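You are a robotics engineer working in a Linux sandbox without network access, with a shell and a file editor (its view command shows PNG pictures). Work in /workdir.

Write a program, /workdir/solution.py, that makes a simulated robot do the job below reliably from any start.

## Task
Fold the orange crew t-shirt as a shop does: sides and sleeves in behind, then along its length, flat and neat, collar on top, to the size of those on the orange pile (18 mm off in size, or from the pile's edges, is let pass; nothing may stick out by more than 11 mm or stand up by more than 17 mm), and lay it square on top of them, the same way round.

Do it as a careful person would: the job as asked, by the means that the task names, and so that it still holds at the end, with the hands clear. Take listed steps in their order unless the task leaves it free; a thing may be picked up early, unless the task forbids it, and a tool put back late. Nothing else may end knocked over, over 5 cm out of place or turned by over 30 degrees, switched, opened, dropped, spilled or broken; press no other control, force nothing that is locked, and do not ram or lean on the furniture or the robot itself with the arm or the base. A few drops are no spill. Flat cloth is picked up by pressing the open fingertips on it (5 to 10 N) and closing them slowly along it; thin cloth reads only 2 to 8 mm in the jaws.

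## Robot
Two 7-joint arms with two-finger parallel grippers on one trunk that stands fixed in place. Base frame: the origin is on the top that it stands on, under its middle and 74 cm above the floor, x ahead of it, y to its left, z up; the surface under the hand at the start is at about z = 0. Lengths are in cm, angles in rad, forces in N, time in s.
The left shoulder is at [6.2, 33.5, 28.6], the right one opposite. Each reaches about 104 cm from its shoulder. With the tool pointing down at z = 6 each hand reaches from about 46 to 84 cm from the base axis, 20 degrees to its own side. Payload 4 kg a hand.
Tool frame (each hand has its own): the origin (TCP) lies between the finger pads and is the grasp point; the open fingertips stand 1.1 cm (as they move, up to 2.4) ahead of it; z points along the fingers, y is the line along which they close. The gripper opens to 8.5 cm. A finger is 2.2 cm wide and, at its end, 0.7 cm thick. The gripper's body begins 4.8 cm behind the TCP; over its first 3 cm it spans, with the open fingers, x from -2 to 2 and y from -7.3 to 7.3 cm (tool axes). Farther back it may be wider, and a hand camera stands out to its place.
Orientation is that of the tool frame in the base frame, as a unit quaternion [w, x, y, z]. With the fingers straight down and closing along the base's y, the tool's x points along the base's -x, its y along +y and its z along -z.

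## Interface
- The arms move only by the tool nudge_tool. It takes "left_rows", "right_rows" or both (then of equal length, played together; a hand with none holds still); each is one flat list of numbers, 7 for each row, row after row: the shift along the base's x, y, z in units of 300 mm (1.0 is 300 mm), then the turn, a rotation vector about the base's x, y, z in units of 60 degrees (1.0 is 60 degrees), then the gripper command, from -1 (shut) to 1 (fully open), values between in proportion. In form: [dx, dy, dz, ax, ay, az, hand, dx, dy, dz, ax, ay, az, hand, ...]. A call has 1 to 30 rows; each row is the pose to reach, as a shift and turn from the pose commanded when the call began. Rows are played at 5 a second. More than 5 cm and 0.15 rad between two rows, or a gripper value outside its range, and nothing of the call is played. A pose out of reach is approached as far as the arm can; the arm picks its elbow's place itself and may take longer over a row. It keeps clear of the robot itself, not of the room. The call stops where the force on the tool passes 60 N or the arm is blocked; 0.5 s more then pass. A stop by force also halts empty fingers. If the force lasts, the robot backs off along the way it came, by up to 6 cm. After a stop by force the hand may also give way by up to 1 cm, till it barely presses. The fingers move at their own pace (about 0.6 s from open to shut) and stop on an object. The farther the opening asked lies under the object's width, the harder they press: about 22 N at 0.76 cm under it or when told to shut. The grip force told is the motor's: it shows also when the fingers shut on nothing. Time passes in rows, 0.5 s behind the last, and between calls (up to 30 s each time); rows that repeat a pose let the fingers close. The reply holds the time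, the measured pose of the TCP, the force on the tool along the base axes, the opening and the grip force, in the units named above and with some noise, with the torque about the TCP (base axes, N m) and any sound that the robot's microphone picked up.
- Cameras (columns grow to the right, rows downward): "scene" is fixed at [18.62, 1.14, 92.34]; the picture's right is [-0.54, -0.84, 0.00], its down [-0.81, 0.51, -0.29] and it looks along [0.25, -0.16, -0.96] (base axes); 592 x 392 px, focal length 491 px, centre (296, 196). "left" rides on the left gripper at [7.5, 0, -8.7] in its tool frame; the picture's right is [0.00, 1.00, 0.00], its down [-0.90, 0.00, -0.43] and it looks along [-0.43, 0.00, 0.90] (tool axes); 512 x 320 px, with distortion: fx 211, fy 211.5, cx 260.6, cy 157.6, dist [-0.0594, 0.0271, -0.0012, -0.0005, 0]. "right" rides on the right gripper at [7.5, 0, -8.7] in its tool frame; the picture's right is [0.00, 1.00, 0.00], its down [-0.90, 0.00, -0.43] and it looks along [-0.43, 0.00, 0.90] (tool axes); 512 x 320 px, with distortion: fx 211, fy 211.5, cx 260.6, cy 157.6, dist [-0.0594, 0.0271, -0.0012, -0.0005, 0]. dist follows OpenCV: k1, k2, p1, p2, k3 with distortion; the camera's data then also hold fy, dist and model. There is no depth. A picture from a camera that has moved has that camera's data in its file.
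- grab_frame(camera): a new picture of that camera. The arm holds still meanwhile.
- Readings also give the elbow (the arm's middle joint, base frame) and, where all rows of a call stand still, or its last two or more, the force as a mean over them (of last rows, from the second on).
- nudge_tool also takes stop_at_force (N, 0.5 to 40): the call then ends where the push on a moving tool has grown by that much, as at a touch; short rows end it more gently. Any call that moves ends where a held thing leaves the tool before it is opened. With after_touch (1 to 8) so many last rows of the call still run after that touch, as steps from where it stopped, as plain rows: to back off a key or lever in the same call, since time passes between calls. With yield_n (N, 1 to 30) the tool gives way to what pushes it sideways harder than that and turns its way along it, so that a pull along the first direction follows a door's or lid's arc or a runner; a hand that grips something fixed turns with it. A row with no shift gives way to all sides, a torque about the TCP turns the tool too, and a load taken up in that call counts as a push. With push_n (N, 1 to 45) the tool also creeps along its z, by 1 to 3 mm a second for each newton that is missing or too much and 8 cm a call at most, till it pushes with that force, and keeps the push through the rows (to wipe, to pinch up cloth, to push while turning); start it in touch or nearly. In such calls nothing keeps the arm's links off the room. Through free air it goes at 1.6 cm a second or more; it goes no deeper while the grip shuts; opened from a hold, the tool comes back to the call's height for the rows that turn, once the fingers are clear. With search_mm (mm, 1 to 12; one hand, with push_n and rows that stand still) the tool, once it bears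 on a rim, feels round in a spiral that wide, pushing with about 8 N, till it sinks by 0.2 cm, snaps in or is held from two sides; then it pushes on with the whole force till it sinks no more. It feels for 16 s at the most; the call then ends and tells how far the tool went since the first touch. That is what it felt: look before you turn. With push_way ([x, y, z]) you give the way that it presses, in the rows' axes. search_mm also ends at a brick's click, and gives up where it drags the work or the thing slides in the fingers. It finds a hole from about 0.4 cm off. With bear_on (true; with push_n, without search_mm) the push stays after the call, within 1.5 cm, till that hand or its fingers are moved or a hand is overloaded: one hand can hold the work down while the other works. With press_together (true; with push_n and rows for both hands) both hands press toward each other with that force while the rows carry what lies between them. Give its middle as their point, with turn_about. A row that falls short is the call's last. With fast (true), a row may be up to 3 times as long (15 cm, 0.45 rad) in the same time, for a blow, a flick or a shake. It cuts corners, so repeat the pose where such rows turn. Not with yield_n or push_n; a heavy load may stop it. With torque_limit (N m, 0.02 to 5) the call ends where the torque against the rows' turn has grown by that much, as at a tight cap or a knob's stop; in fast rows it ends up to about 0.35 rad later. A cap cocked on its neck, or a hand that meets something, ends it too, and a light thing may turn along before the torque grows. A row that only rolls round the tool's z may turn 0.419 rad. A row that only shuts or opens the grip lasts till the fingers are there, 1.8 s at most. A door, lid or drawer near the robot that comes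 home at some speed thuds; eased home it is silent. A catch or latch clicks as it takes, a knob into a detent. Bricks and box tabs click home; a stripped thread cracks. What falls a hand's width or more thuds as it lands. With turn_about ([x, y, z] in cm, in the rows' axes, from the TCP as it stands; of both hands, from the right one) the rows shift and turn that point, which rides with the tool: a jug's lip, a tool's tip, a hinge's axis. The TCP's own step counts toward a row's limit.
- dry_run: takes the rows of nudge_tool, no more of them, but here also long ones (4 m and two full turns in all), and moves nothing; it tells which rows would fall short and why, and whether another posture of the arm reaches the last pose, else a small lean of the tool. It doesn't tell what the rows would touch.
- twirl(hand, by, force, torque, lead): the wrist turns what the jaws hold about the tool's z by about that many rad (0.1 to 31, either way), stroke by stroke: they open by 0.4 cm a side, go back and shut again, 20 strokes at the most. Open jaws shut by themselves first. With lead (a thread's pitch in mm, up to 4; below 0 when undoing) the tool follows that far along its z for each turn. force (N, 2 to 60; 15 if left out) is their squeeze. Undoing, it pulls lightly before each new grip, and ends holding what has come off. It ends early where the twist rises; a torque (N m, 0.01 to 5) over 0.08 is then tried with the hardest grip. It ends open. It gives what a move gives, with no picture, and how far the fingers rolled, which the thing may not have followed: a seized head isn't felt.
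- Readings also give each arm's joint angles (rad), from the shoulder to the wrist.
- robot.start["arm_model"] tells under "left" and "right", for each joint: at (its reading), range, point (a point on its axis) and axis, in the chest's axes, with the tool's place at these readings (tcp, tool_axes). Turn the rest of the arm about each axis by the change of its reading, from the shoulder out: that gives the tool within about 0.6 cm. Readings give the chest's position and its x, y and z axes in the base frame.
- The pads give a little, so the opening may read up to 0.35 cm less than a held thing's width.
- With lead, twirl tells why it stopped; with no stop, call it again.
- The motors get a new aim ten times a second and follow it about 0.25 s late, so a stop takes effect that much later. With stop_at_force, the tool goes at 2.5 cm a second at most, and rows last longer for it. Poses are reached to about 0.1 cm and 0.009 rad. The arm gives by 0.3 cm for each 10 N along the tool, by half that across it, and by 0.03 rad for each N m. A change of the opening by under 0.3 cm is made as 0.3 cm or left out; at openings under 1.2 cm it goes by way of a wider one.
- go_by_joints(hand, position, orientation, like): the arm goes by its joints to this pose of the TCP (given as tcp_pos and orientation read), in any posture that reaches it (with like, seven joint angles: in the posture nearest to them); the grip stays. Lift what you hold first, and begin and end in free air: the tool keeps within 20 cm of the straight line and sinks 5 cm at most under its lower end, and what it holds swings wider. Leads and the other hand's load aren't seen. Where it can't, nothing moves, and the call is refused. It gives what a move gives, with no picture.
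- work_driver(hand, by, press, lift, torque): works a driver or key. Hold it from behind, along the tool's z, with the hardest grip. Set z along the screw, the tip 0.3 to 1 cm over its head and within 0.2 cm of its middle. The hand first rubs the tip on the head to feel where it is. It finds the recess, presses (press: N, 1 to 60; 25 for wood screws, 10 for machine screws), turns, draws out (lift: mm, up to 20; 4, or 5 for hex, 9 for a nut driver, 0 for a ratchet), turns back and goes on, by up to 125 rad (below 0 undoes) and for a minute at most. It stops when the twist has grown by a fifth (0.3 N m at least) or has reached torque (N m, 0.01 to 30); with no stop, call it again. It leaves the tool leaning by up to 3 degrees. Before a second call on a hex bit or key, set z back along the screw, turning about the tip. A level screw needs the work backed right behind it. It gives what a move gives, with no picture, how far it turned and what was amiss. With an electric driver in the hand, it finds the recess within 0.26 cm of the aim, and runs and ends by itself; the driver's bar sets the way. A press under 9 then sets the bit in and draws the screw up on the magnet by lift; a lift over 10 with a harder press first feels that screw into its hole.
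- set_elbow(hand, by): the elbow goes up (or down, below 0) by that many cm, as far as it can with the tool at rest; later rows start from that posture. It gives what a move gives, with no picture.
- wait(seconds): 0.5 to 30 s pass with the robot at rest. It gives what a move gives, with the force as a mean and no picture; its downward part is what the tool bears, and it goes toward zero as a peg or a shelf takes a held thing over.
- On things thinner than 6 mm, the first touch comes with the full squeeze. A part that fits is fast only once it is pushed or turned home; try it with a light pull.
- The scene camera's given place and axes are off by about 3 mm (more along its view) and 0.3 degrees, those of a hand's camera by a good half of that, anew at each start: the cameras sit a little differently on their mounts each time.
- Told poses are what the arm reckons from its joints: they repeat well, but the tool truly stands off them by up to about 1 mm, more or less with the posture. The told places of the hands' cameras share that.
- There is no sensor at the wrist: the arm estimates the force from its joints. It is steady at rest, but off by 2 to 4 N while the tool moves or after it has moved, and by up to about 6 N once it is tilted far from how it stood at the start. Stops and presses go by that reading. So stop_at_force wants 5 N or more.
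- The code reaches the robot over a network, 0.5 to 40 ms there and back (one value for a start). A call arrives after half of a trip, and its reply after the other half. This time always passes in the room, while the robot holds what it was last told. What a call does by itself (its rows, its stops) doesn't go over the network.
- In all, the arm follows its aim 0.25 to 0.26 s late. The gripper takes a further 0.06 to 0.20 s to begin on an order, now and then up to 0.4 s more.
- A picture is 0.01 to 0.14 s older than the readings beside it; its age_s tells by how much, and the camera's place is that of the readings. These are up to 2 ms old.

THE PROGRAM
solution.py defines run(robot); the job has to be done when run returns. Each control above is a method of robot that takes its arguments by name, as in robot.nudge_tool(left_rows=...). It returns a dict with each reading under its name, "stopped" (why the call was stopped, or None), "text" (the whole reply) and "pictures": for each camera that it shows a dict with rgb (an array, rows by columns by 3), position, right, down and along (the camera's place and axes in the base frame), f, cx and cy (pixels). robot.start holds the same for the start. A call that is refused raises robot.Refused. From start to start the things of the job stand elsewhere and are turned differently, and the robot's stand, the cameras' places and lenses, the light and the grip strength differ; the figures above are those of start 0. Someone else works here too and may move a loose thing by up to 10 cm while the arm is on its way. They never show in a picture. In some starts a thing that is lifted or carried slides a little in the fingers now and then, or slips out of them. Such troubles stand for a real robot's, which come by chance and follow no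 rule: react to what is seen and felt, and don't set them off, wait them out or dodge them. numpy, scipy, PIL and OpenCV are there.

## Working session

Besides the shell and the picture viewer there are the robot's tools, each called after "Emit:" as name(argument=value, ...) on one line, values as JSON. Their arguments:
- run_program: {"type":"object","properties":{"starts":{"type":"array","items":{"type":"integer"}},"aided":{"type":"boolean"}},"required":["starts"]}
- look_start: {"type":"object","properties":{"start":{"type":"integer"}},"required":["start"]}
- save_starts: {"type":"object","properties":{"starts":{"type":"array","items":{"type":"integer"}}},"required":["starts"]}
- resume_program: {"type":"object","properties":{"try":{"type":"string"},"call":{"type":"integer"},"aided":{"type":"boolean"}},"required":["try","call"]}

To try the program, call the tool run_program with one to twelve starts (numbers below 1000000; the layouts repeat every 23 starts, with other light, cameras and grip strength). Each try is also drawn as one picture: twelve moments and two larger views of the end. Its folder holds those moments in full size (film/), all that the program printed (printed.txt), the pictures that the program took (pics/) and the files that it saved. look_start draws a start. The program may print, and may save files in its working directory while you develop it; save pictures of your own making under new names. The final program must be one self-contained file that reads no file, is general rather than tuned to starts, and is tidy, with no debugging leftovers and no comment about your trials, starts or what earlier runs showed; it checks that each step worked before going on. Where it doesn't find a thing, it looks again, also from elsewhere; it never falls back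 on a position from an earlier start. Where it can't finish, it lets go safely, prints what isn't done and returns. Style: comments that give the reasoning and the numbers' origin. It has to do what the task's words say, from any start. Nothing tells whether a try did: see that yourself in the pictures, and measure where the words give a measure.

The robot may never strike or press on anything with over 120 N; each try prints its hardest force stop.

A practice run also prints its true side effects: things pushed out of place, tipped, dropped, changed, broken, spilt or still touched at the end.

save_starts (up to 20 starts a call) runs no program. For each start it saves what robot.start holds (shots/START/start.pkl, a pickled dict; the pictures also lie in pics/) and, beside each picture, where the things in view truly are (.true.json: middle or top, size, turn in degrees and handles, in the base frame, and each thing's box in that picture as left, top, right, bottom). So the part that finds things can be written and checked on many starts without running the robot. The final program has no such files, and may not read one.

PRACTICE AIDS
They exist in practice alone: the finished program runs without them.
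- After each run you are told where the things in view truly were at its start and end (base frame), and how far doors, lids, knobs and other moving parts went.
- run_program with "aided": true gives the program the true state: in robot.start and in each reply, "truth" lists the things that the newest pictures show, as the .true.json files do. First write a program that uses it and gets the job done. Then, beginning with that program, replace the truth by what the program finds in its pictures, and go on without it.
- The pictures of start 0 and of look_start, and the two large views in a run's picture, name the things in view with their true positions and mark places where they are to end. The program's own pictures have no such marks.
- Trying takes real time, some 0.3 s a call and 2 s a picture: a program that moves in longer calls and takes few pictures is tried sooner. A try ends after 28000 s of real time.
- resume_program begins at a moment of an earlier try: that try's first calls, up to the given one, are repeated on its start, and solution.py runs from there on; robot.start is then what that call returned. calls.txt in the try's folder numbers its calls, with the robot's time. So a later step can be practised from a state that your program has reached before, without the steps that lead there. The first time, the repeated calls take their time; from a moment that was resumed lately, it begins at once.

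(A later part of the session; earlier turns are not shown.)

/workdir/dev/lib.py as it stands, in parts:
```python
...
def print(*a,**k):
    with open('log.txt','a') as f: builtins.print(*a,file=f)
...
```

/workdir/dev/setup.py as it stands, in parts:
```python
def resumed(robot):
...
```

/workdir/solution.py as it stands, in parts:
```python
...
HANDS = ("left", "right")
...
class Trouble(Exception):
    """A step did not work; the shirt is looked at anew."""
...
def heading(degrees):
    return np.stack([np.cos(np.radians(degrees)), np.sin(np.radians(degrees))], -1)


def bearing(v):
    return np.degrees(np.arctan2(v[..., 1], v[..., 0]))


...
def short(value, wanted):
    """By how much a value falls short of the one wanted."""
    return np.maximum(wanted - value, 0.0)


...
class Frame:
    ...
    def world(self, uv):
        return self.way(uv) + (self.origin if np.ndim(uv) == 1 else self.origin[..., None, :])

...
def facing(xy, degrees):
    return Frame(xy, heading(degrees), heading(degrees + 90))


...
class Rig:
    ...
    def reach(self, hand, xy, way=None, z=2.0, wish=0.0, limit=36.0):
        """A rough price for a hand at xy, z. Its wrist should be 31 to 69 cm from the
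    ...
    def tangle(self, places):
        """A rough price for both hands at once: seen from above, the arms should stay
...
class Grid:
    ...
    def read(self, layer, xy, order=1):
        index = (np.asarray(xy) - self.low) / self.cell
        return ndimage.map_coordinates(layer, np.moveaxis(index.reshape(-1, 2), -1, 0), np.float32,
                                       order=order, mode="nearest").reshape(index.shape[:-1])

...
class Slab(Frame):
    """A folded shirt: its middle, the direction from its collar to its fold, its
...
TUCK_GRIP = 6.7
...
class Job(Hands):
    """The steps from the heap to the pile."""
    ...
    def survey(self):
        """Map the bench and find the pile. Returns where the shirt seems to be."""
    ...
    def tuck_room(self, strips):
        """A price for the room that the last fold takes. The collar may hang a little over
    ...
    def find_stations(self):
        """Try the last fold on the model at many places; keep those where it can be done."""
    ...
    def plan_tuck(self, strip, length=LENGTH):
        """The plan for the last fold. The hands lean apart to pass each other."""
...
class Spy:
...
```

```bash
cd /workdir && for f in dev/exp4.py dev/hooks.py dev/sim.py dev/mock.py dev/dbg.py dev/dbg2.py dev/mk.sh dev/setup.py dev/exp2.py dev/t14.py dev/plans.py dev/lg.sh dev/st.py; do echo "=== $f"; cat $f; done
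```

```text
=== dev/exp4.py
def body(robot):
    j=Job(robot); c=j.survey(); log('walls',[round(o) for n,o in j.rig.walls]); way=None; name='heap'; slides=0
    for step in range(12):
        try:
            cloth=j.see_shirt(c,way,45 if name=='strip' else 58,name=name)
            if not step: j.plan_lays(); j.note('planned',0)
            c=cloth.centre
            if name=='packet': break
            if name=='strip':
                s,length,sides=cloth.strip(); log('WID',round(length,1),np.round(sides[::5],1).tolist(),'print',s.local(cloth.print_middle).round(1))
                w=sides[:,1]-sides[:,0]
                if 45<length<51 and w.max()<23 and w[:38].min()>18 and cloth.print_area>40:
                    p=j.fold_length(s,length,slides); slides+=1; name='packet' if p.holds else 'strip'; c,way=p.frame.world((0 if p.holds else 24,0)),p.frame.first
                    continue
            c,way=j.open_out(cloth); slides=0; name={j.lane:'lane',j.diagonal:'diag',j.side:'side',j.fold:'strip'}[j.last]
        except Trouble as w:
            log('Trouble',w); j.make_safe(); name='unknown'
    robot.wait(seconds=.5)
=== dev/hooks.py
def put(f,poly,up=True): m.poly=f.world(poly); m.marks=Frame(f.world((36.4,0)),-f.first,f.second) if up else None
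def lay(r,j,plan):
    f,k=plan.frame,plan.kind; d=max(f.local(p[:2])[1] for P in plan.poses.values() for p,_ in P[4:5])
    if k is j.lane: put(f,[(0,-1),(7,15),(7,40),(0,min(56,d-5)),(-7,40),(-7,15)],0)
    elif k is j.diagonal:
        sg=np.random.choice([1,-1]); g=Frame(f.world((0,min(d-38,0))),f.first*sg,f.second); s=shirt_in(g,HEM*MIRROR,TIP); s=mirrored(Frame(s.origin,s.first,-s.second))
        P=OUTLINE[3:]; 
        if g.local(s.world(NECK))[1]<0: s=shirt_in(mirrored(g),HEM*MIRROR,TIP)
        put(s,P,0)
    elif k is j.side:
        s=shirt_in(Frame(f.world((0,min(d-45,0))),f.first,f.second),SEAM,HEM); m.sides=getattr(m,'sides',0)+1
        put(s,np.array([(u,min(v,14.5+min(d-45,0))) for u,v in OUTLINE]),m.sides>1)
    else: put(shirt_in(f,*FOLD_HANDS),STRIP)
def slide(r,j,plan):
    f=plan.frame
    if m.slab is None: put(f,STRIP)
    else: m.slab=Slab(f.origin,f.first,(24.4,21.3),2.5)
def tuck(p,j,*a):
    if p.holds: m.slab=Slab(p.frame.origin,p.frame.first,(24.4,21.3),2.5); m.poly=m.marks=None
def pull(f,j,*a): m.slab=Slab(m.pile.centre,m.pile.along,(24.4,21.3),6.5)
hook('lay',lay); hook('slide',slide); hook('fold_length',tuck); hook('pull',pull)
=== dev/sim.py
# sim.py layouts : run solution.py on the kinematic mock with drawn pictures
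import sys,os,time; sys.path.insert(0,'/workdir/dev')
from mock import Mock
import numpy as np,cv2,json
from scipy.spatial.transform import Rotation
LAY={0:(0,59,63,31.6,28.5,23,42,-2),1:(0,53.5,58,32,29,-30,33,-17),2:(-45,38.4,119,68.1,52.4,-54,52,32),3:(0,48.6,63,31.2,30,5,27,-8),4:(-45,38.4,82,46.7,35,-27,20,-4),5:(-45,38.4,119,75,51,-36,55,28),6:(0,48.6,48,29,21,6,27,-27),7:(-45,38.4,107,70.7,48.5,-40,42,21),8:(0,38.6,123,15,86,6,17,58),9:(-45,33.4,98,51.9,40.8,-71,36,14),10:(-45,43.5,108,69.5,47.1,-12,38,12),11:(-45,33.4,106,53,46,-28,41,15),12:(-45,43.5,113,72,53,-50,48,19),13:(-45,33.4,115,60,53.3,-52,52,23),14:(0,58.6,104,35.8,67.7,17,40,40),15:(-45,38.4,102,54.4,37.1,-66,37,11),16:(-45,33.4,117,67.7,53.9,-37,47,30),17:(-45,33.4,117,72,58,-36,56,38),18:(0,53.6,48,24.3,13.8,1,31,-23),19:(0,53.6,68,34.4,38.7,-23,32,3),20:(-45,38.4,112,66.6,41.2,-19,47,24),21:(-45,38.4,83,43.6,28.3,-71,27,0),22:(-45,38.4,112,67.5,50.9,-30,46,12)}
class Sim(Mock):
    def __init__(s,ns,L):
        super().__init__(ns,L,Sim.draw); a,s.d,s.end,px,py,pa,hx,hy=LAY[L]; H=ns['heading']; s.n=H(a); s.pile=ns['Slab']((px,py),H(pa),(23.7,21.5),4.1)
        s.poly=np.array([hx,hy])+H(np.arange(0,360,40))*np.array([13,9,10,9,11,9,10,8,9])[:,None]; s.slab=None; s.z=0; s.rays={}
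    def set_elbow(s,hand,by):
        p,R=s.A[hand].forward(s.q[hand])[:2]; s.q[hand]=s.A[hand].postures(p,R,np.array([.2])); return s.reply()
    def reply(s):
        r=super().reply()
        for h in s.A: r[h+'_elbow']=s.A[h].forward(s.q[h])[2][0,3].tolist()
        return r
    def draw(s,cam):
        d=dict(s.start['pictures'][cam]); ns=s.ns
        if cam!='scene':
            p,R=(v[0] for v in s.A[cam].forward(s.q[cam])[:2])
            d.update(position=p+R@[7.5,0,-8.7],right=R@[0,1,0],down=R@[-.902,0,-.432],along=R@[-.432,0,.902],dist=[0]*5)
        h,w=d['rgb'].shape[:2]; v,u=np.mgrid[:h,:w]
        ray=((u-d['cx'])/d['f'])[...,None]*d['right']+((v-d['cy'])/d.get('fy',d['f']))[...,None]*d['down']+d['along']; e=np.array(d['position'])
        hit=lambda z:e[:2]+ray[...,:2]*((z-e[2])/np.minimum(ray[...,2],-1e-2))[...,None]
        xy=hit(0); im=np.zeros((h,w,3),'f4'); im[:]=(190,152,108); dep=s.d-xy@s.n
        im[dep<0]=(185,136,93); im[(dep>82)|(xy@ns['left_of'](s.n)>s.end)]=(150,135,125)
        def slab(S,z):
            im[S.distance(hit(z-1.7 if z>3 else .5))<0]=(205,105,58); k=ns['print_pattern'](S.local(hit(z-.6)))[...,None]; im[:]=im*(1-k)+k*np.array([235,215,200])
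        slab(s.pile,4.1)
        if s.poly is not None:
            m=np.zeros((1000,1000),'u1'); cv2.fillPoly(m,[np.round((s.poly[:,::-1]+100)*4).astype('i4')],1); i=np.clip(np.round((hit(.5)+100)*4),0,999).astype(int)
            im[m[i[...,0],i[...,1]]>0]=(205,105,58)
        if s.slab is not None: slab(s.slab,s.slab.top)
        if getattr(s,'marks',None) is not None: k=ns['print_pattern'](s.marks.local(hit(.5)))[...,None]; im[:]=im*(1-k)+k*np.array([235,215,200])
        d['rgb']=im.astype('u1'); return d
def go(L):
    os.makedirs(f'/tmp/mock_start{L}',exist_ok=True); os.chdir(f'/tmp/mock_start{L}'); os.system('rm -f *')
    ns={}; exec(compile(open('/workdir/solution.py').read(),'solution.py','exec'),ns); m=Sim(ns,L); J=ns['Job']
    def hook(name,f):
        if not hasattr(J,name): return
        old=getattr(J,name)
        def new(self,*a,**k):
            r=old(self,*a,**k); f(r,self,*a); return r
        setattr(J,name,new)
    exec(open('/workdir/dev/hooks.py').read(),{**ns,'hook':hook,'m':m})
    t=time.time(); ns['run'](m)
    L_=open('log.txt').readlines(); pat=sys.argv[2].split(',') if len(sys.argv)>2 else ['NOTE lay']
    return f'== {L} {time.time()-t:.0f}s\n'+''.join(l[:220].rstrip()+'\n' for l in L_ if any(p in l for p in pat))+(''.join(L_[-3:-2]) if any('Traceback' in l for l in L_) else '')
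if __name__=='__main__':
    from multiprocessing import Pool
    Ls=range(23) if sys.argv[1]=='all' else [int(x) for x in sys.argv[1].split(',')]
    with Pool(2) as p:
        for r in p.imap(go,Ls): print(r,end='',flush=True)
=== dev/mock.py
# kinematic stand-in for the robot, to catch coding errors before a real try
import pickle,sys,os,numpy as np
from scipy.spatial.transform import Rotation
class Mock:
    class Refused(Exception): pass
    def __init__(s,ns,start=0,render=None):
        import json
        s.start=pickle.load(open(f'/workdir/shots/{start}/start.pkl','rb')); s.ns=ns; s.render=render
        s.start['truth']=sum([json.load(open(f'/workdir/shots/{start}/pics/000_{c}.true.json'))['things'] for c in('scene','left','right')],[])
        s.A={h:ns['Arm'](s.start,h) for h in('left','right')}; s.q={h:np.array([s.start[h+'_joint angles']]) for h in s.A}; s.w={h:8.5 for h in s.A}; s.t=0
    def reply(s):
        r={'time':round(s.t,1),'stopped':None,'text':''}
        for h in s.A:
            p,R=(v[0] for v in s.A[h].forward(s.q[h])[:2]); x,y,z,w=Rotation.from_matrix(R).as_quat()
            r.update({h+'_tcp_pos':p.tolist(),h+'_orientation':[w,x,y,z],h+'_joint angles':s.q[h][0].tolist(),h+'_opening':max(s.w[h],.4),h+'_wrist_force':[0,0,0],h+'_finger_force':20})
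        return r
    def nudge_tool(s,left_rows=None,right_rows=None,**k):
        for h,rows in(('left',left_rows),('right',right_rows)):
            if rows is None: continue
            rows=np.reshape(rows,(-1,7)); assert len(rows)<=30
            p,R=(v[0] for v in s.A[h].forward(s.q[h])[:2])
            for row in rows:
                s.q[h]=s.A[h].follow(s.q[h],(p+row[:3]*30)[None],(Rotation.from_rotvec(row[3:6]*np.pi/3).as_matrix()@R)[None],4); s.w[h]=(row[6]+1)*4.25
            n=len(rows)
        s.t+=n*.2+.5
        return s.reply()
    def go_by_joints(s,hand,position,orientation,like):
        s.t+=1+2.2*np.abs(s.q[hand]-like).max(); s.q[hand]=np.array([like]); return s.reply()
    def wait(s,seconds): s.t+=seconds; return s.reply()
    def grab_frame(s,camera):
        return {'pictures':{camera:s.render(s,camera) if s.render else s.start['pictures'][camera]}}
if __name__=='__main__':
    os.makedirs('/tmp/mock_start0',exist_ok=True); os.chdir('/tmp/mock_start0'); open('log.txt','w')
    ns={}; exec(compile(open('/workdir/solution.py').read(),'solution.py','exec'),ns); ns['run'](Mock(ns))
    print(''.join(l[:160].rstrip()+'\n' for l in open('log.txt').readlines()[-14:]))
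=== dev/dbg.py
# development helpers, appended to the program's parts
import os, time, pickle, traceback
def log(*a):
    with open('log.txt','a') as f: print(*a,file=f)
def start_no():
    import re
    return int(re.findall(r'start(\d+)',os.getcwd())[-1])
class Spy:
    def __init__(s,robot):
        s.robot=robot; s.start=robot.start; s.Refused=robot.Refused; s.n=0; s.pics=[]; s.tag=''; s.truth={}; s.last=robot.start; s.t0=time.time()
        s.note(robot.start)
        if 'arm_model' not in s.start:
            log('resumed; keys',list(s.start))
            s.start={**pickle.load(open(f'/workdir/shots/{start_no()%23}/start.pkl','rb')),**s.start}
    def note(s,r):
        for t in r.get('truth',[]) or []:
            if 'crew' in t['name']: s.truth['shirt']=t
            elif 'folded' in t['name'] and t['centre'][2]>2: s.truth['pile']=t
    def __getattr__(s,name):
        f=getattr(s.robot,name)
        def call(**k):
            t=time.time(); s.n+=1
            try: r=f(**k)
            except Exception as e:
                log(f'#{s.n} {name} REFUSED {e}'); raise
            s.note(r)
            if name=='grab_frame':
                s.pics.append((f'#{s.n} {s.tag}',k['camera'],dict(r['pictures'][k['camera']],joints={h:s.last[h+'_joint angles'] for h in HANDS},truth=dict(s.truth))))
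                t=s.truth.get('shirt',{})
                log(f'#{s.n} pic[{len(s.pics)-1}] {k["camera"]} {s.tag}',*[t.get(x) for x in('own_corners','neck','lies_open','top_z')])
            elif 'time' in r:
                s.last=r
                hs=[h for h in HANDS if h+'_rows' in k or k.get('hand')==h] or HANDS
                log(f'#{s.n} {name[:5]} {s.tag} t={r["time"]} real={time.time()-t:.0f}',*[f"{h[0]}:{np.round(r[h+'_tcp_pos'],1).tolist()} F{r[h+'_wrist_force']} o{r[h+'_opening']}" for h in hs],(r['stopped'] or '')[:110])
            return r
        return call
    def save(s):
        pickle.dump(s.pics,open('pics.pkl','wb')); log('END real',round(time.time()-s.t0),'sim',s.last['time'])
_shown=[0]
def show(grid,rgb,name,marks=(),lines=(),box=None):
    im=np.ascontiguousarray(rgb[::-1,::-1].astype('u1')); k=2 if grid.cell>=.2 and im.shape[0]<400 else 1
    im=cv2.resize(im,None,fx=k,fy=k,interpolation=cv2.INTER_CUBIC)
    def px(p):
        i=(np.asarray(p)[:2]-grid.low)/grid.cell
        return int((grid.shape[1]-.5-i[1])*k),int((grid.shape[0]-.5-i[0])*k)
    for j,l in enumerate(lines): cv2.polylines(im,[np.array([px(p) for p in l])],True,[(0,255,0),(0,255,255),(255,0,255)][j%3],1)
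    for j,p in enumerate(marks):
        cv2.circle(im,px(p),3,(0,0,255),-1); cv2.putText(im,str(j),px(p),0,.45,(255,255,255),1)
    _shown[0]+=1
    cv2.imwrite(f'top_{_shown[0]:02d}_{name}.png',im[:,:,::-1])
def variant():
    import fcntl
    with open('/workdir/dev/queue.txt','r+') as f:
        fcntl.flock(f,fcntl.LOCK_EX); L=f.read().split(); f.seek(0); f.truncate(); f.write(' '.join(L[1:]))
    log('variant',L[:1]); return L[0] if L else 'a'
=== dev/dbg2.py
def plan_pic(self,plan,name,poly=None):
    b=self.bench; k=2; g=b.grid; im=np.stack([(b.depth(g.xy)>0)*(90+90*(b.clearance>0))]*3,-1).astype('u1'); im=np.ascontiguousarray(cv2.resize(im,None,fx=k,fy=k)[::-1,::-1])
    px=lambda p:(int((g.shape[1]-.5-(p[1]-g.low[1]))*k),int((g.shape[0]-.5-(p[0]-g.low[0]))*k))
    cv2.fillPoly(im,[np.array([px(p) for p in b.pile.corners()])],(60,120,200))
    if poly is not None: cv2.polylines(im,[np.array([px(p) for p in poly])],True,(0,0,0),1)
    for h,P in plan.poses.items():
        c=(255,0,0) if h=='left' else (0,0,255); cv2.polylines(im,[np.array([px(p) for p,r in P])],False,c,1); cv2.circle(im,px(P[0][0]),4,c,1); cv2.circle(im,px(max(P,key=lambda t:t[0][2])[0]),3,c,-1)
    _shown[0]+=1; cv2.imwrite(f'plan_{_shown[0]:02d}_{name}.png',im[40:-40,30:-30])
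def _note(self,*a):
    if isinstance(a[-1],Plan): plan_pic(self,a[-1],a[0],getattr(self,'poly',None)); a=a[:-1]
    log('NOTE',*[np.round(x,1).tolist() if isinstance(x,(np.ndarray,float)) and np.size(x)>1 else (round(float(x),2) if isinstance(x,float) else x) for x in a],'cpu',round(time.process_time()))
_states=[]
def mosaic(view):
    P=view.grid.points(view.z); rgb=np.zeros((*view.grid.shape,3)); ws=np.zeros(view.grid.shape)+1e-30
    for p in view.pictures:
        seen,c=p.sample(P,p.rgb); w=seen*(unit(p.eye-P)[...,2]/norm(p.eye-P)*50)**12; rgb+=c*w[...,None]; ws+=w
    return rgb/ws[...,None]
def _show(self,cloth,name,lines=(),marks=None):
    v=cloth.view; t=self.rig.robot.truth.get('shirt'); b=self.bench
    c=np.clip(((cloth.centre-v.grid.low)/v.grid.cell).astype(int),0,None); n=int((40 if cloth.area>620 or 'lane' in name else 22)/v.grid.cell); lo=np.maximum(c-n,0); rgb=mosaic(v)[lo[0]:c[0]+n,lo[1]:c[1]+n]
    g=Grid(v.grid.low+lo*v.grid.cell,v.grid.low+(lo+rgb.shape[:2])*v.grid.cell-1e-6,v.grid.cell)
    k=v.grid.read(np.arange(v.known.size).reshape(v.known.shape).astype('f4'),cloth.rim[cloth.true_edge],0).astype(int)
    full=mosaic(v); full.reshape(-1,3)[k]=(0,255,0); rgb=full[lo[0]:c[0]+n,lo[1]:c[1]+n]
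    show(g,rgb,name,(t['own_corners']+[t['neck']] if t else []) if marks is None else marks,[None][:0]+list(lines))
    log('SEE',name,'area',round(cloth.area),'print',round(cloth.print_area),'unseen',cloth.unseen,'centre',np.round(cloth.centre,1))
    spy=self.rig.robot; ids=[[i for i,(_,_,d) in enumerate(spy.pics) if d['rgb'] is p.rgb] for p in v.pictures]
    _states.append(dict(name=name,pics=[i[0] for i in ids if i],centre=(v.grid.xy[0,0]+v.grid.xy[-1,-1])/2,pile=b.pile.__dict__,normal=b.normal,offset=b.offset,clearance=b.clearance,walls=self.rig.walls,colours=dict(b.colours),truth=t,call=spy.n))
    pickle.dump(_states,open('states.pkl','wb')); pickle.dump(spy.pics,open('pics.pkl','wb'))
Job.note=_note; Job.show=_show
def why(g,ways):
    out=[];T={}
    for h,W in ways.items():
        arm=g.arms[h]; best=None
        for price,poses,note in W:
            for sw in SWIVELS:
                q=arm.postures(poses[0][0][None],poses[0][1][None],np.array([sw])); row=[]
                for k,(p,r) in enumerate(poses):
                    p0,r0=poses[max(k-1,0)]; w=(0,'')
                    for f in(.25,.5,.75,1):
                        goal=p0+(p-p0)*f; q=arm.follow(q,goal[None],(Rotation.from_rotvec(turn_between(r0,r)*f).as_matrix()@r0)[None],3); s=arm.spheres(q)
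                        m=np.minimum(q-arm.low,arm.high-q)[0]; wl=g.walls; g.walls=[]; a=g.strain(h,q,s)[0]; g.walls=wl; b=g.strain(h,q,s)[0]-a; j=(short(m,.2)/.15).max()**2
                        c={'j%d'%m.argmin():j,'wall':b,'near':a-j,'miss':3*short(.3,norm(arm.forward(q)[0][0]-goal))}; kk=max(c,key=c.get); w=max(w,(sum(c.values()),kk))
                    row.append(w)
                if best is None or max(row)[0]<max(best)[0]: best=row; P=poses
        out.append(h+' '+' '.join(f'{k}:{v:.1f}{n}@{np.round(P[k][0]).tolist()}' for k,(v,n) in enumerate(best) if v>.7) if best else h+' noway')
    return ' | '.join(out)
_choose=Rig.choose
def _ch(self,prices,build,*a,**k):
    try: return _choose(self,prices,build,*a,**k)
    except Trouble:
        for i in np.argsort(prices)[[0,3,12,40] if len(prices)>40 else [0]]: log('WHY',round(float(prices[i]),2),why(self,build(i)))
        raise
if os.environ.get('WHY'): Rig.choose=_ch
=== dev/mk.sh
#!/bin/bash
# mk.sh exp.py : build a development solution.py
cd /workdir
cat src/[a-y]_*.py dev/dbg.py dev/dbg2.py > solution.py
for f in "$@"; do cat dev/$f >> solution.py; done
cat >> solution.py <<'X'

def run(robot):
    spy=Spy(robot)
    try: body(spy)
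    except Exception: log(traceback.format_exc())
    finally: spy.save()
X
python3 -c "import ast;ast.parse(open('solution.py').read())"
=== dev/setup.py
def resumed(robot):
    import sys; sys.path.insert(0,'/workdir/dev'); from sim import LAY
    j=Job(robot); g,b=j.rig,j.bench; a,d,end,px,py,pa,hx,hy=LAY[start_no()%23]; b.normal=heading(a); b.along=left_of(b.normal); b.offset=d
    g.walls=[(-b.normal,80-d),(b.along,end),(-b.along,70)]; taken=np.zeros(b.grid.shape,bool)
    for n,o in g.walls: taken|=b.grid.xy@n>o
    for f in (*b.columns,(0,0)): taken|=norm(b.grid.xy-f)<6
    b.clearance=b.grid.depth(~taken); b.pile=Slab((px,py),heading(pa),(23.7,21.5),4.1); b.learn=lambda p:None
    g.grip={h:g.opening(h) if g.opening(h)>1 else 0. for h in HANDS}
    return j
def corners(j): return np.array(j.rig.robot.truth['shirt']['own_corners'])[:,:2]
=== dev/exp2.py
def packet(g,target,name):
    grid,mask=look(g,target,45,name=name)
    o=grid.outline(mask); (cx,cy),(w,h),a=cv2.minAreaRect(o.astype('f4')); log('rect',np.round([cx,cy,w,h,a],1)); log(g.robot.truth['shirt'])
    return np.array([cx,cy]),a,(w+.8,h+.8),o
def trailer(c0,t0,c1,t1,r,L=18.,n=14,k=1.):
    a0,a1=c0-(L-r)*heading(t0),c1-(L-r)*heading(t1); m=norm(a1-a0)*k; s=np.linspace(0,1,n)[:,None]
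    B=[a0,a0+heading(t0)*m/3,a1-heading(t1)*m/3,a1]
    a=(1-s)**3*B[0]+3*s*(1-s)**2*B[1]+3*s*s*(1-s)*B[2]+s**3*B[3]; d=unit((1-s)**2*(B[1]-B[0])+2*s*(1-s)*(B[2]-B[1])+s*s*(B[3]-B[2]))
    return a+L*d,d
def pull(g,edge,out,P,D,Z,w=6.5,bite=4.,zend=0.):
    path=[(at(p,z+fingertip(0)),wrap(bearing(d)-bearing(out)),(0,0),left_of(d)) for p,d,z in zip(P,D,Z)]
    plan,legs=job(g,[(edge,out)],[path],w,bite,hands=[('left',)])
    g.move(*legs); h='left'; p,r=g.aim[h]; d=at(D[-1])
    g.robot.tag='let go'
    p=tcp_for(at(P[-1],zend+.7),r,0)
    g.move({h:(p,),'rows':2},{h:(tcp_for(at(P[-1],zend+.7),r,5)+d*2.5,None,5.),'rows':4},{h:(p+d*4+UP*2,)},{h:(p+d*4+UP*10,None,OPEN)})

def press_move(g,c,yaw,base,shift,turn,force):
    h='left'; pl=[{h:[(at(c,base+10),tool_down(heading(yaw+f))),(at(c,base+2),tool_down(heading(yaw+f))),(at(c+shift,base+2),tool_down(heading(yaw+f+turn)))]} for f in(0,180)]
    i,q,_=g.choose(pl); g.begin(pl[i],q); pp=pl[i][h]; g.robot.tag='press'
    g.move({h:(at(c,1.1+base+2.5),None,OPEN)}); f0=g.force(h)[2]; z=2.5
    while g.force(h)[2]-f0<force and z>.2:
        z-=.6 if z>1.5 else .3; g.move({h:(at(c,1.1+base+z),)})
    g.move({h:(at(c+shift,1.1+base+z),pp[2][1]),'step':.8}); g.move({h:(at(c+shift,base+10),)})
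def body(g):
    v=variant(); C=np.array([35.8,67.7]); A=17.
    def heights(P,top=6.):
        d=np.maximum(abs((P-C)@heading(A))-12.2,abs((P-C)@heading(A+90))-10.75)
        return np.interp(d,[5,18],[top,2.])
    if v=='d':
        press_move(g,C-heading(A)*2,A+90,4.1,heading(A)*3,0,3); look1(g,'left',C,5,name='slide')
        press_move(g,C,A,4.1,np.zeros(2),-15,3); look1(g,'left',C,5,name='twist')
        press_move(g,C,A,4.1,heading(A+90)*3,0,6); look1(g,'left',C,5,name='slide2')
        return
    c,a,size,o=packet(g,[44,-12],'p0'); t=a+90*round((90-a)/90)
    if v=='e':
        press_move(g,c,t+90,0,np.array([-8,15.]),-60,4); c,a,size,o=packet(g,c+[-8,15],'p1'); t=a+90*round((45-a)/90)
        e=heading(t+138); edge=o[np.argmax(o@e)]+e*.4
        P,D=trailer(c,t+138,C,A+138,norm(edge-c)-5.5+2.7); pull(g,edge,e,P,D,heights(P,7),bite=5.5,w=8,zend=4.1)
    look1(g,'left',C,5,name='end')
=== dev/t14.py
import sys,os,time; sys.path.insert(0,'/workdir/dev'); from sim import *
os.makedirs('/tmp/mock_start14',exist_ok=True); os.chdir('/tmp/mock_start14')
ns={}; exec(compile(open('/workdir/solution.py').read(),'solution.py','exec'),ns); globals().update({k:v for k,v in ns.items() if k[0]!='_'})
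Rig.choose=ns['_choose']
m=Sim(ns,14); j=resumed(Spy(m)); j.bench.offset=200; j.bench.pile=Slab((150,150),heading(0),(20,20),4); j.rig.walls=[]
def row(t):
    out=[]
    for x in(26,34,42,50):
        r=''
        for y in(36,24,12,0,-12,-24):
            s=Frame(np.array([x,y])-24*heading(t),heading(t),heading(t+90)); p=float(j.tuck_price(s))
            r+=f' {p:3.1f}/{min(2*j.tuck_cost(s),9):3.1f}' if p<3 else '    -   '
        out.append(f'{t} x{x}'+r)
    return '\n'.join(out)
if __name__=='__main__':
    from multiprocessing import Pool
    with Pool(2) as p:
        for r in p.imap(row,[30,50,70,90,110,130]): print(r)
=== dev/plans.py
import sys,glob,cv2,numpy as np
ims=[]
for L in sys.argv[1].split(','):
    for f in sorted(glob.glob(f'/tmp/mock_start{L}/plan_*.png'))[int(sys.argv[3]) if len(sys.argv)>3 else 0:]:
        im=cv2.resize(cv2.imread(f),None,fx=.75,fy=.75,interpolation=cv2.INTER_AREA); cv2.putText(im,L+' '+f.split('_')[-1][:-4],(3,14),0,.5,(0,255,255),1); ims.append(im)
c=int(sys.argv[2])
while len(ims)%c: ims.append(ims[0]*0)
cv2.imwrite('/workdir/dev/v.png',np.vstack([np.hstack(ims[i:i+c]) for i in range(0,len(ims),c)]))
=== dev/lg.sh
#!/bin/bash
# lg.sh run [pattern]
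for d in /workdir/runs/$1*; do s=${d##*start}; echo "== ${d##*/} L$((s%23))"; grep -E "${2:-NOTE|SEE|LEN|SIDE|FIT|WID|STAY|Trouble|Error|WHY|^no|END}" $d/log.txt | sed 's/ cpu [0-9]*//' | cut -c1-${W:-170}; done
=== dev/st.py
# load recorded states as Cloth objects
import sys,glob,pickle,os,re,numpy as np,cv2
sys.path.insert(0,'/workdir/dev')
import builtins
ns={}; exec(compile(''.join(open(f).read() for f in sorted(glob.glob('/workdir/src/[a-y]_*.py')))+open('/workdir/dev/dbg.py').read()+open('/workdir/dev/dbg2.py').read(),'src','exec'),ns)
globals().update({k:v for k,v in ns.items() if k[0]!='_'})
class Fake:
    def __init__(s,n): s.start=pickle.load(open(f'/workdir/shots/{n%23}/start.pkl','rb'))
def states(pattern,names=None):
    for d in sorted(x for p in pattern.split(',') for x in glob.glob('/workdir/runs/'+p)):
        if not os.path.exists(d+'/states.pkl'): continue
        S=pickle.load(open(d+'/states.pkl','rb')); P=pickle.load(open(d+'/pics.pkl','rb')); n=int(d.split('start')[-1])
        for k,s in enumerate(S):
            if names and not any(s['name'].startswith(x) for x in names): continue
            j=Job(Fake(n)); b=j.bench; p=s['pile']; b.pile=Slab(p['centre'],p['along'],p['size'],p['top']); b.normal=s['normal']; b.along=left_of(b.normal); b.offset=s['offset']; b.clearance=s['clearance']; j.rig.walls=s['walls']; b.colours=s['colours']
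            pics=[Picture(P[i][2],P[i][1],{h:j.rig.arms[h].spheres(np.array([P[i][2]['joints'][h]]))[0] for h in HANDS}) for i in s['pics']]
            yield f"{d.split('/')[-1][:3]}s{n}.{k}{s['name']}",j,s,pics
def cloths(pattern,names=None):
    for name,j,s,pics in states(pattern,names):
        yield name,j,s,Cloth(TopView(pics,j.bench,s['centre'],55,.5,j.bench.pile.box(1.5)),j.bench)
def tile(c,name,lines=(),marks=(),W=330,half=38,view=None,centre=None):
    v=view or c.view; g=v.grid; centre=c.centre if centre is None else centre; rgb=np.pad(mosaic(v),((200,200),(200,200),(0,0))); i=((centre-g.low)/g.cell).astype(int)+200; n=int(half/g.cell)
    im=cv2.resize(rgb[i[0]-n:i[0]+n,i[1]-n:i[1]+n][::-1,::-1,::-1].astype('u1'),(W,W),interpolation=cv2.INTER_AREA if W<2*n else cv2.INTER_CUBIC); c0=g.low+(i-200-.5)*g.cell
    px=lambda p:(int(round(W/2-(p[1]-c0[1])*W/2/half)),int(round(W/2-(p[0]-c0[0])*W/2/half)))
    for k,l in enumerate(lines): cv2.polylines(im,[np.array([px(p) for p in l])],False,[(0,255,0),(255,255,0),(255,0,255)][k%3],1)
    for k,p in enumerate(marks): cv2.circle(im,px(p),3,(255,0,0),-1); cv2.putText(im,str(k),px(p),0,.45,(255,255,255),1)
    for r,t in enumerate(name.split('\n')): cv2.putText(im,t,(3,13+15*r),0,.45,(0,0,0),3); cv2.putText(im,t,(3,13+15*r),0,.45,(0,255,255),1)
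    return im
def sheet(ims,c=6):
    while len(ims)%c: ims.append(ims[0]*0)
    cv2.imwrite('/workdir/dev/v.png',np.vstack([np.hstack(ims[i:i+c]) for i in range(0,len(ims),c)]))
```

```bash
cd /workdir && export OMP_NUM_THREADS=1 && dev/mk.sh exp4.py && cat > dev/t16.py <<'X'
import sys,os,time; sys.path.insert(0,'/workdir/dev'); from sim import *
L=int(sys.argv[1]); os.makedirs(f'/tmp/mock_start{L}',exist_ok=True); os.chdir(f'/tmp/mock_start{L}')
ns={}; exec(compile(open('/workdir/solution.py').read(),'solution.py','exec'),ns); globals().update({k:v for k,v in ns.items() if k[0]!='_'})
m=Sim(ns,L); j=Job(Spy(m)); j.survey(); print([(n.round(2).tolist(),round(o)) for n,o in j.rig.walls],j.bench.pile.centre,j.bench.pile.top)
old=j.plan_tuck; n=[0]
def pt(s,*a):
    n[0]+=1
    try: p=old(s,*a); r=round(p.cost,2)
    except Trouble as w: p=None; r=None
    if n[0]<25 or p: print(n[0],s.world((24,0)).round(),round(bearing(s.first)),round(float(j.tuck_room(s)),2),r)
    if p is None: raise Trouble('x')
    return p
j.plan_tuck=pt
j.find_stations()
X
timeout 500 python3 dev/t16.py 9
```

```text
[([-0.7, 0.71], 47), ([0.71, 0.7], 96), ([-0.71, -0.7], 44)] [51.89675489 40.80054744] 4.199999999999999
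1 [-16.  16.] 80 0.08 None
2 [24.  8.] -90 0.14 None
3 [26. 34.] 90 0.2 None
4 [-16.   2.] 0 0.52 None
5 [20.  2.] -100 0.62 None
6 [26. 42.] 110 0.11 None
7 [-18.  12.] 90 0.3 None
8 [-16. -12.] -80 0.22 None
9 [-12.  16.] 130 0.65 None
10 [18. 18.] 50 0.75 None
11 [-14.  20.] 80 0.6 None
12 [26. 36.] 90 0.29 None
13 [16.  8.] 30 0.47 None
14 [-10. -14.] -130 0.76 None
15 [-20.  16.] -150 0.58 None
16 [12. 12.] 50 0.75 None
17 [-28.   2.] 180 0.45 None
18 [26.  8.] -90 0.62 None
19 [24. 42.] 110 0.0 None
20 [20. -0.] -100 0.67 None
21 [-30.   0.] 0 0.91 None
22 [-14. -16.] -80 0.99 None
23 [-18.  -8.] -90 0.26 None
24 [16.  2.] 0 0.47 NoneTraceback (most recent call last):
  File "/workdir/dev/t16.py", line 14, in <module>
    j.find_stations()
    ~~~~~~~~~~~~~~~^^
  File "solution.py", line 1663, in find_stations
    raise Trouble("there is no room for the last fold")
Trouble: there is no room for the last fold
```

```bash
cd /workdir && grep -n "def tuck_price" -A45 old/src_058/g_job.py | head -120
```

```text
128:    def tuck_price(self, strips):
129-        """A rough price for the last fold, for shirts that lie in these frames."""
130-        rig, prices = self.rig, []
131-        for hands in (HANDS, HANDS[::-1]):
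132-            prices.append(0.0)
133-            for ahead, z in ((0, 2), (18, 22), (44, 4)):
134-                places = {h: strips.world((LENGTH / 2 - ahead, v)) for h, v in zip(hands, (TUCK_GRIP, -TUCK_GRIP))}
135-                way = None if ahead else strips.second
136-                prices[-1] += sum(rig.reach(h, xy, way, z, limit=24.0) for h, xy in places.items()) / 2 + rig.tangle(places) / 3
137-        covered = along_rim(STRIP * [1.44, 1] - (21, 0), 8.0)
138-        return np.min(prices, 0) + short(self.bench.room(strips.world(covered)).min(-1), 2.0) / 2
139-
140-    def plan_lays(self):
141-        """Price the four kinds of lay, the last first: each must leave the shirt where
142-        the hands can go on with it."""
143-        rig, bench, home = self.rig, self.bench, self.home()
144-
145-        def lying(frames, outline):
146-            xy = frames.world(spread_over(outline))
147-            return bench.cramp(xy) + (norm(xy.mean(-2) - home) / 45) ** 2
148-
149-        def folded(frames):
150-            strips = shirt_in(frames, *FOLD_HANDS)
151-            here = self.tuck_price(strips)
152-            # Where there is no room for the last fold, the shirt can be slid first.
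153-            turn = np.round(bearing(strips.first) / 10).astype(int) % 36
154-            least = np.full(36, 9.0)
155-            np.minimum.at(least, turn, here)
156-            slid = (least + turn_price(1.3 * wrap(Lay.TURNS[:, None] - Lay.TURNS))).min(1)[turn] + 0.7 + here / 20
157-            return lying(strips, STRIP) / 2 + short(bench.room(strips.world(along_rim(STRIP, 8.0))), 2.5).max(1) / 2 + np.minimum(here, slid)
158-
159-        def opened(frames):
160-            shirt = shirt_in(frames, TIP, HEM)
161-            return (lying(shirt, OUTLINE) / 2 + bench.cramp(shirt.world(spread_over(STRIP)))
162-                    + self.pinch_price(mirrored(shirt), *fold_holds()) + self.fold.onward(shirt) / 2)
163-
164-        half = DIAGONAL / 2 - 1
165-
166-        def halved(frames):
167-            pairs = [(Hold((side * 8, 34), (0, 1), swings=SWINGS), Hold((side * half, 1), (side, 0), swings=SWINGS)) for side in (1, -1)]
168-            return (lying(frames, np.array([(half, 0), (14, 33), (-14, 33), (-half, 0)]))
169-                    + sum(np.minimum(self.pinch_price(frames, *pair), 3.0) for pair in pairs) / 2)
170-
171-        def long(frames):
172-            ends = (Hold((0, 54), (0, 1), swings=SWINGS), Hold((0, -1), (0, -1), swings=SWINGS))
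173-            onward = [self.diagonal.onward(Frame(frames.origin, frames.second * a, frames.first * b)) for a in (1, -1) for b in (1, -1)]
```

```bash
cd /workdir && export OMP_NUM_THREADS=1 && cat > dev/t14.py <<'X'
import sys,os,time,pickle; sys.path.insert(0,'/workdir/dev'); from sim import *
os.makedirs('/tmp/mock_start14',exist_ok=True); os.chdir('/tmp/mock_start14')
ns={}; exec(compile(open('/workdir/solution.py').read(),'solution.py','exec'),ns); globals().update({k:v for k,v in ns.items() if k[0]!='_'})
m=Sim(ns,14); j=resumed(Spy(m)); j.bench.offset=200; j.bench.pile=Slab((150,150),heading(0),(20,20),4); j.rig.walls=[]; j.bench.clearance=j.bench.clearance*0+50; j.tuck_room=lambda s:0
X=(20,26,32,38,44,50,56); Y=(40,32,24,16,8,0,-8,-16,-24,-32)
def row(t):
    out=[]; D={}
    for x in X:
        r=''
        for y in Y:
            s=facing(np.array([x,y])-24*heading(t),t)
            try: p=j.plan_tuck(s); c=p.cost; r+=f' {c:3.1f}'+list(p.holds)[0][0]
            except Trouble: c=9; r+='   - '
            D[x,y,t]=c
        out.append(f'{t:3d} x{x}'+r)
    return '\n'.join(out),D
if __name__=='__main__':
    from multiprocessing import Pool
    A={}; print('       ',*[f'{y:4d}' for y in Y])
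    with Pool(2) as p:
        for r,D in p.imap(row,[0,20,40,60,75,90,105,120,140,160,180]): print(r); A.update(D)
    pickle.dump(A,open('/workdir/dev/tuckmap.pkl','wb'))
X
time timeout 570 python3 dev/t14.py
```

```text
Traceback (most recent call last):
  File "/workdir/dev/t14.py", line 4, in <module>
    m=Sim(ns,14); j=resumed(Spy(m)); j.bench.offset=200; j.bench.pile=Slab((150,150),heading(0),(20,20),4); j.rig.walls=[]; j.bench.clearance=j.bench.clearance*0+50; j.tuck_room=lambda s:0
                    ^^^^^^^
NameError: name 'resumed' is not defined

real	0m0.614s
user	0m0.468s
sys	0m0.090s
```

```bash
cd /workdir && export OMP_NUM_THREADS=1 && dev/mk.sh setup.py exp4.py && time timeout 570 python3 dev/t14.py
```

```text
          40   32   24   16    8    0   -8  -16  -24  -32
  0 x20   -    -    -    -    -    -    -    -    -    - 
  0 x26   -    -    -    -    -    -    -    -    -    - 
  0 x32   -    -    -    -    -    -    -    -    -    - 
  0 x38   -    -    -    -    -    -    -    -    -    - 
  0 x44   -    -    -    -    -    -    -    -    -    - 
  0 x50   -    -    -    -    -    -    -    -    -    - 
  0 x56   -    -    -    -    -    -    -    -    -    - 
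 20 x20   -    -    -    -    -    -    -    -    -    - 
 20 x26   -    -    -    -    -    -    -    -    -    - 
 20 x32   -    -    -    -    -    -    -    -    -    - 
 20 x38   -    -    -    -    -    -    -    -    -    - 
 20 x44   -    -    -    -    -    -    -    -    -    - 
 20 x50   -    -    -    -    -    -    -    -    -    - 
 20 x56   -    -    -    -    -    -    -    -    -    - 
 40 x20   -    -    -    -    -    -    -    -    -    - 
 40 x26   -    -    -    -    -    -    -    -    -    - 
 40 x32   -    -    -    -    -    -    -    -    -    - 
 40 x38   -    -    -    -    -    -    -    -    -    - 
 40 x44   -    -    -    -    -    -    -    -    -    - 
 40 x50   -    -    -  1.2l 1.2l   -    -    -    -    - 
 40 x56   -    -    -  0.8l 0.5l   -    -    -    -    - 
 60 x20   -    -    -    -    -    -    -    -    -    - 
 60 x26   -    -    -    -    -    -    -    -    -    - 
 60 x32   -    -    -  3.1l   -    -    -    -    -    - 
 60 x38   -    -  1.5l   -    -    -    -    -    -    - 
 60 x44   -    -  0.9l   -    -    -    -    -    -    - 
 60 x50   -    -  0.9l 1.4l   -    -    -    -    -    - 
 60 x56   -    -    -  0.9l 0.8l 1.0l 1.3l 1.5l 1.5l   - 
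 75 x20   -    -    -    -    -    -    -    -    -    - 
 75 x26   -    -    -    -    -    -    -    -    -    - 
 75 x32   -  1.7r 1.7r   -    -    -    -  2.9r   -    - 
 75 x38   -    -  1.2l   -    -    -  1.3r 1.4r   -    - 
 75 x44   -    -  1.0l 1.0l 1.2l 1.2r 1.1r 1.6r   -    - 
 75 x50   -    -  1.2l 0.6l 0.8l 1.2r 1.2r 1.3l   -    - 
 75 x56   -    -    -  0.8l 0.6l 0.8l 1.0l 1.5l   -    - 
 90 x20   -    -    -    -    -    -    -    -    -    - 
 90 x26   -    -    -    -    -  1.9r   -    -    -    - 
 90 x32   -  1.6r 1.4r 1.2l 1.1r 0.8r 0.8r 1.6l   -    - 
 90 x38   -  1.3r 0.7r 0.6r 0.6r 0.6r 0.9r 1.6l   -    - 
 90 x44   -  1.1r 0.4r 0.5r 0.5r 0.7r 1.0r 1.9l   -    - 
 90 x50   -  1.0r 0.5r 0.5r 0.7r 0.9r 1.5r   -    -    - 
 90 x56   -  0.9r 0.8r 0.8l 0.9r 1.1r 2.5l   -    -    - 
105 x20   -    -  1.5r 0.9r   -    -    -    -    -    - 
105 x26   -    -  0.5r 0.5r 0.6r 0.5r   -    -    -    - 
105 x32   -  0.6r 0.3r 0.3r 0.4r 0.5r 1.0r 1.5l   -    - 
105 x38   -  0.4r 0.3r 0.3r 0.5r 0.7r 0.8r   -    -    - 
105 x44 1.5r 0.4r 0.3r 0.6r 0.7r 0.7r 1.4r   -    -    - 
105 x50 1.2r 0.4r 0.6r 0.7r 0.8r 1.0r   -    -    -    - 
105 x56   -  0.7r 0.7r 0.8r 1.1r   -    -    -    -    - 
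120 x20   -    -  1.0r 0.6r 1.3r 0.7r   -    -    -    - 
120 x26   -  0.9r 0.3r 0.3r 0.3r 0.7r 0.9r   -    -    - 
120 x32 1.0r 0.3r 0.3r 0.3r 0.8r 0.4r 0.7r   -    -    - 
120 x38 0.5r 0.3r 0.3r 0.6r 0.6r 0.5r 0.8r   -    -    - 
120 x44 0.4r 0.5r 0.6r 0.8r 0.6r 0.8r   -    -    -    - 
120 x50 0.6r 0.6r 0.8r 0.8r 0.7r 1.2r   -    -    -    - 
120 x56 0.8r 1.0r 1.0r 0.9r 1.1r   -    -    -    -    - 
140 x20   -    -  0.9r 1.7r 1.5r 1.0r 0.9r   -    -    - 
140 x26 1.4r 0.8r 0.7r 0.7r 0.4r 0.4r 0.9r 2.5r   -    - 
140 x32 0.8r 0.7r 0.7r 0.3r 0.3r 0.6r 0.7r 1.9r   -    - 
140 x38 0.8r 0.7r 0.4r 0.3r 0.4r 0.4r 0.8r   -    -    - 
140 x44 0.7r 0.5r 0.5r 0.4r 0.5r 0.6r 1.8r   -    -    - 
140 x50 0.8r 0.6r 0.5r 0.6r 0.6r 1.6r   -    -    -    - 
140 x56 1.1r 0.9r 0.7r 0.8r   -    -    -    -    -    - 
160 x20   -  1.5r 1.0r 1.2r 2.1r 1.1r 0.8r   -    -  1.7r
160 x26 0.5r 0.5r 0.6r 0.9r 0.5r 0.5r 0.5r 1.4r   -  2.7r
160 x32 0.5r 0.3r 0.3r 0.2r 0.3r 0.3r 0.6r 0.9r   -    - 
160 x38 0.6r 0.4r 0.3r 0.3r 0.3r 0.4r 0.5r 0.8r   -    - 
160 x44 1.1r 0.6r 0.5r 0.4r 0.4r 0.5r 0.9r   -    -    - 
160 x50 1.5r 1.3r 0.7r 0.7r 0.7r 0.9r   -    -    -    - 
160 x56   -  2.4r 2.0r 1.3r   -    -    -    -    -    - 
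180 x20 1.6r 1.1r 1.8r   -  1.2r 0.9r 1.2r   -  1.7r 1.0r
180 x26 0.7r 1.1r 1.0r 1.4r 0.6r 0.4r 0.7r 1.4r 0.9r 0.9r
180 x32 1.5r 0.7r 1.0r 0.5r 0.5r 0.2r 0.5r 0.6r 0.9r 0.7r
180 x38   -  1.5r 0.5r 0.4r 0.3r 0.3r 0.3r 0.4r 0.5r 1.5r
180 x44   -    -  1.4r 0.6r 0.5r 0.5r 0.5r 0.6r 1.5r   - 
180 x50   -    -    -  1.8r 0.8r 0.7r 0.8r 1.6r   -    - 
180 x56   -    -    -    -    -  2.8r   -    -    -    - 
real	1m50.106s
user	3m11.767s
sys	0m0.098s
```

```bash
cd /workdir && export OMP_NUM_THREADS=1 && cat > dev/t17.py <<'X'
import sys,os,time,pickle; sys.path.insert(0,'/workdir/dev'); from sim import *
os.chdir('/tmp/mock_start14')
ns={}; exec(compile(open('/workdir/solution.py').read(),'solution.py','exec'),ns); globals().update({k:v for k,v in ns.items() if k[0]!='_'})
m=Sim(ns,14); j=resumed(Spy(m)); rig=j.rig
A=pickle.load(open('/workdir/dev/tuckmap.pkl','rb')); K=np.array(list(A),float); c=np.array(list(A.values())); middle=np.array([24.,0])
strips=facing(K[:,:2]-24*heading(K[:,2]),K[:,2])
def rough(wt,wx,wu,lim):
    efforts=[]
    for hands in (HANDS, HANDS[::-1]):
        efforts.append(0.0)
        for ahead, z, way in ((0, 2, strips.second), (18, 22, None), (44, 4, None)):
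            places = {h: strips.world(middle + (-ahead, v)) for h, v in zip(hands, (TUCK_GRIP, -TUCK_GRIP))}
            efforts[-1] += sum(rig.reach(h, xy, way, z,limit=lim)+wx*(short(xy[:,0],30)/10)**2 for h, xy in places.items()) / 2 + rig.tangle(places) *wt
    return np.min(efforts,0)+wu*strips.first[:,0]
for a in itertools.product((0,.25,.6),(0,.3,1),(0,1,2),(24.,36.)):
    r=rough(*a); ok=c<1.5; o=np.argsort(r); auc=(r[ok][:,None]<r[~ok]).mean(); print(a,round(auc,3),ok[o[:100]].mean(),ok[o[:250]].mean().round(2))
X
python3 dev/t17.py | sort -k5 -n -r | head -12
```

```text
(0, 1, 1, 36.0) 0.981 1.0 0.88
(0.25, 1, 1, 36.0) 0.979 1.0 0.89
(0, 1, 2, 36.0) 0.979 0.99 0.9
(0.25, 1, 2, 36.0) 0.976 0.97 0.89
(0.6, 1, 1, 36.0) 0.975 1.0 0.89
(0.25, 1, 0, 36.0) 0.975 1.0 0.87
(0.6, 1, 2, 36.0) 0.973 0.97 0.88
(0.6, 1, 0, 36.0) 0.973 1.0 0.88
(0, 1, 0, 36.0) 0.972 0.98 0.86
(0, 0.3, 1, 36.0) 0.97 0.97 0.89
(0, 0.3, 2, 36.0) 0.969 0.93 0.88
(0.25, 0.3, 2, 36.0) 0.966 0.95 0.86
```

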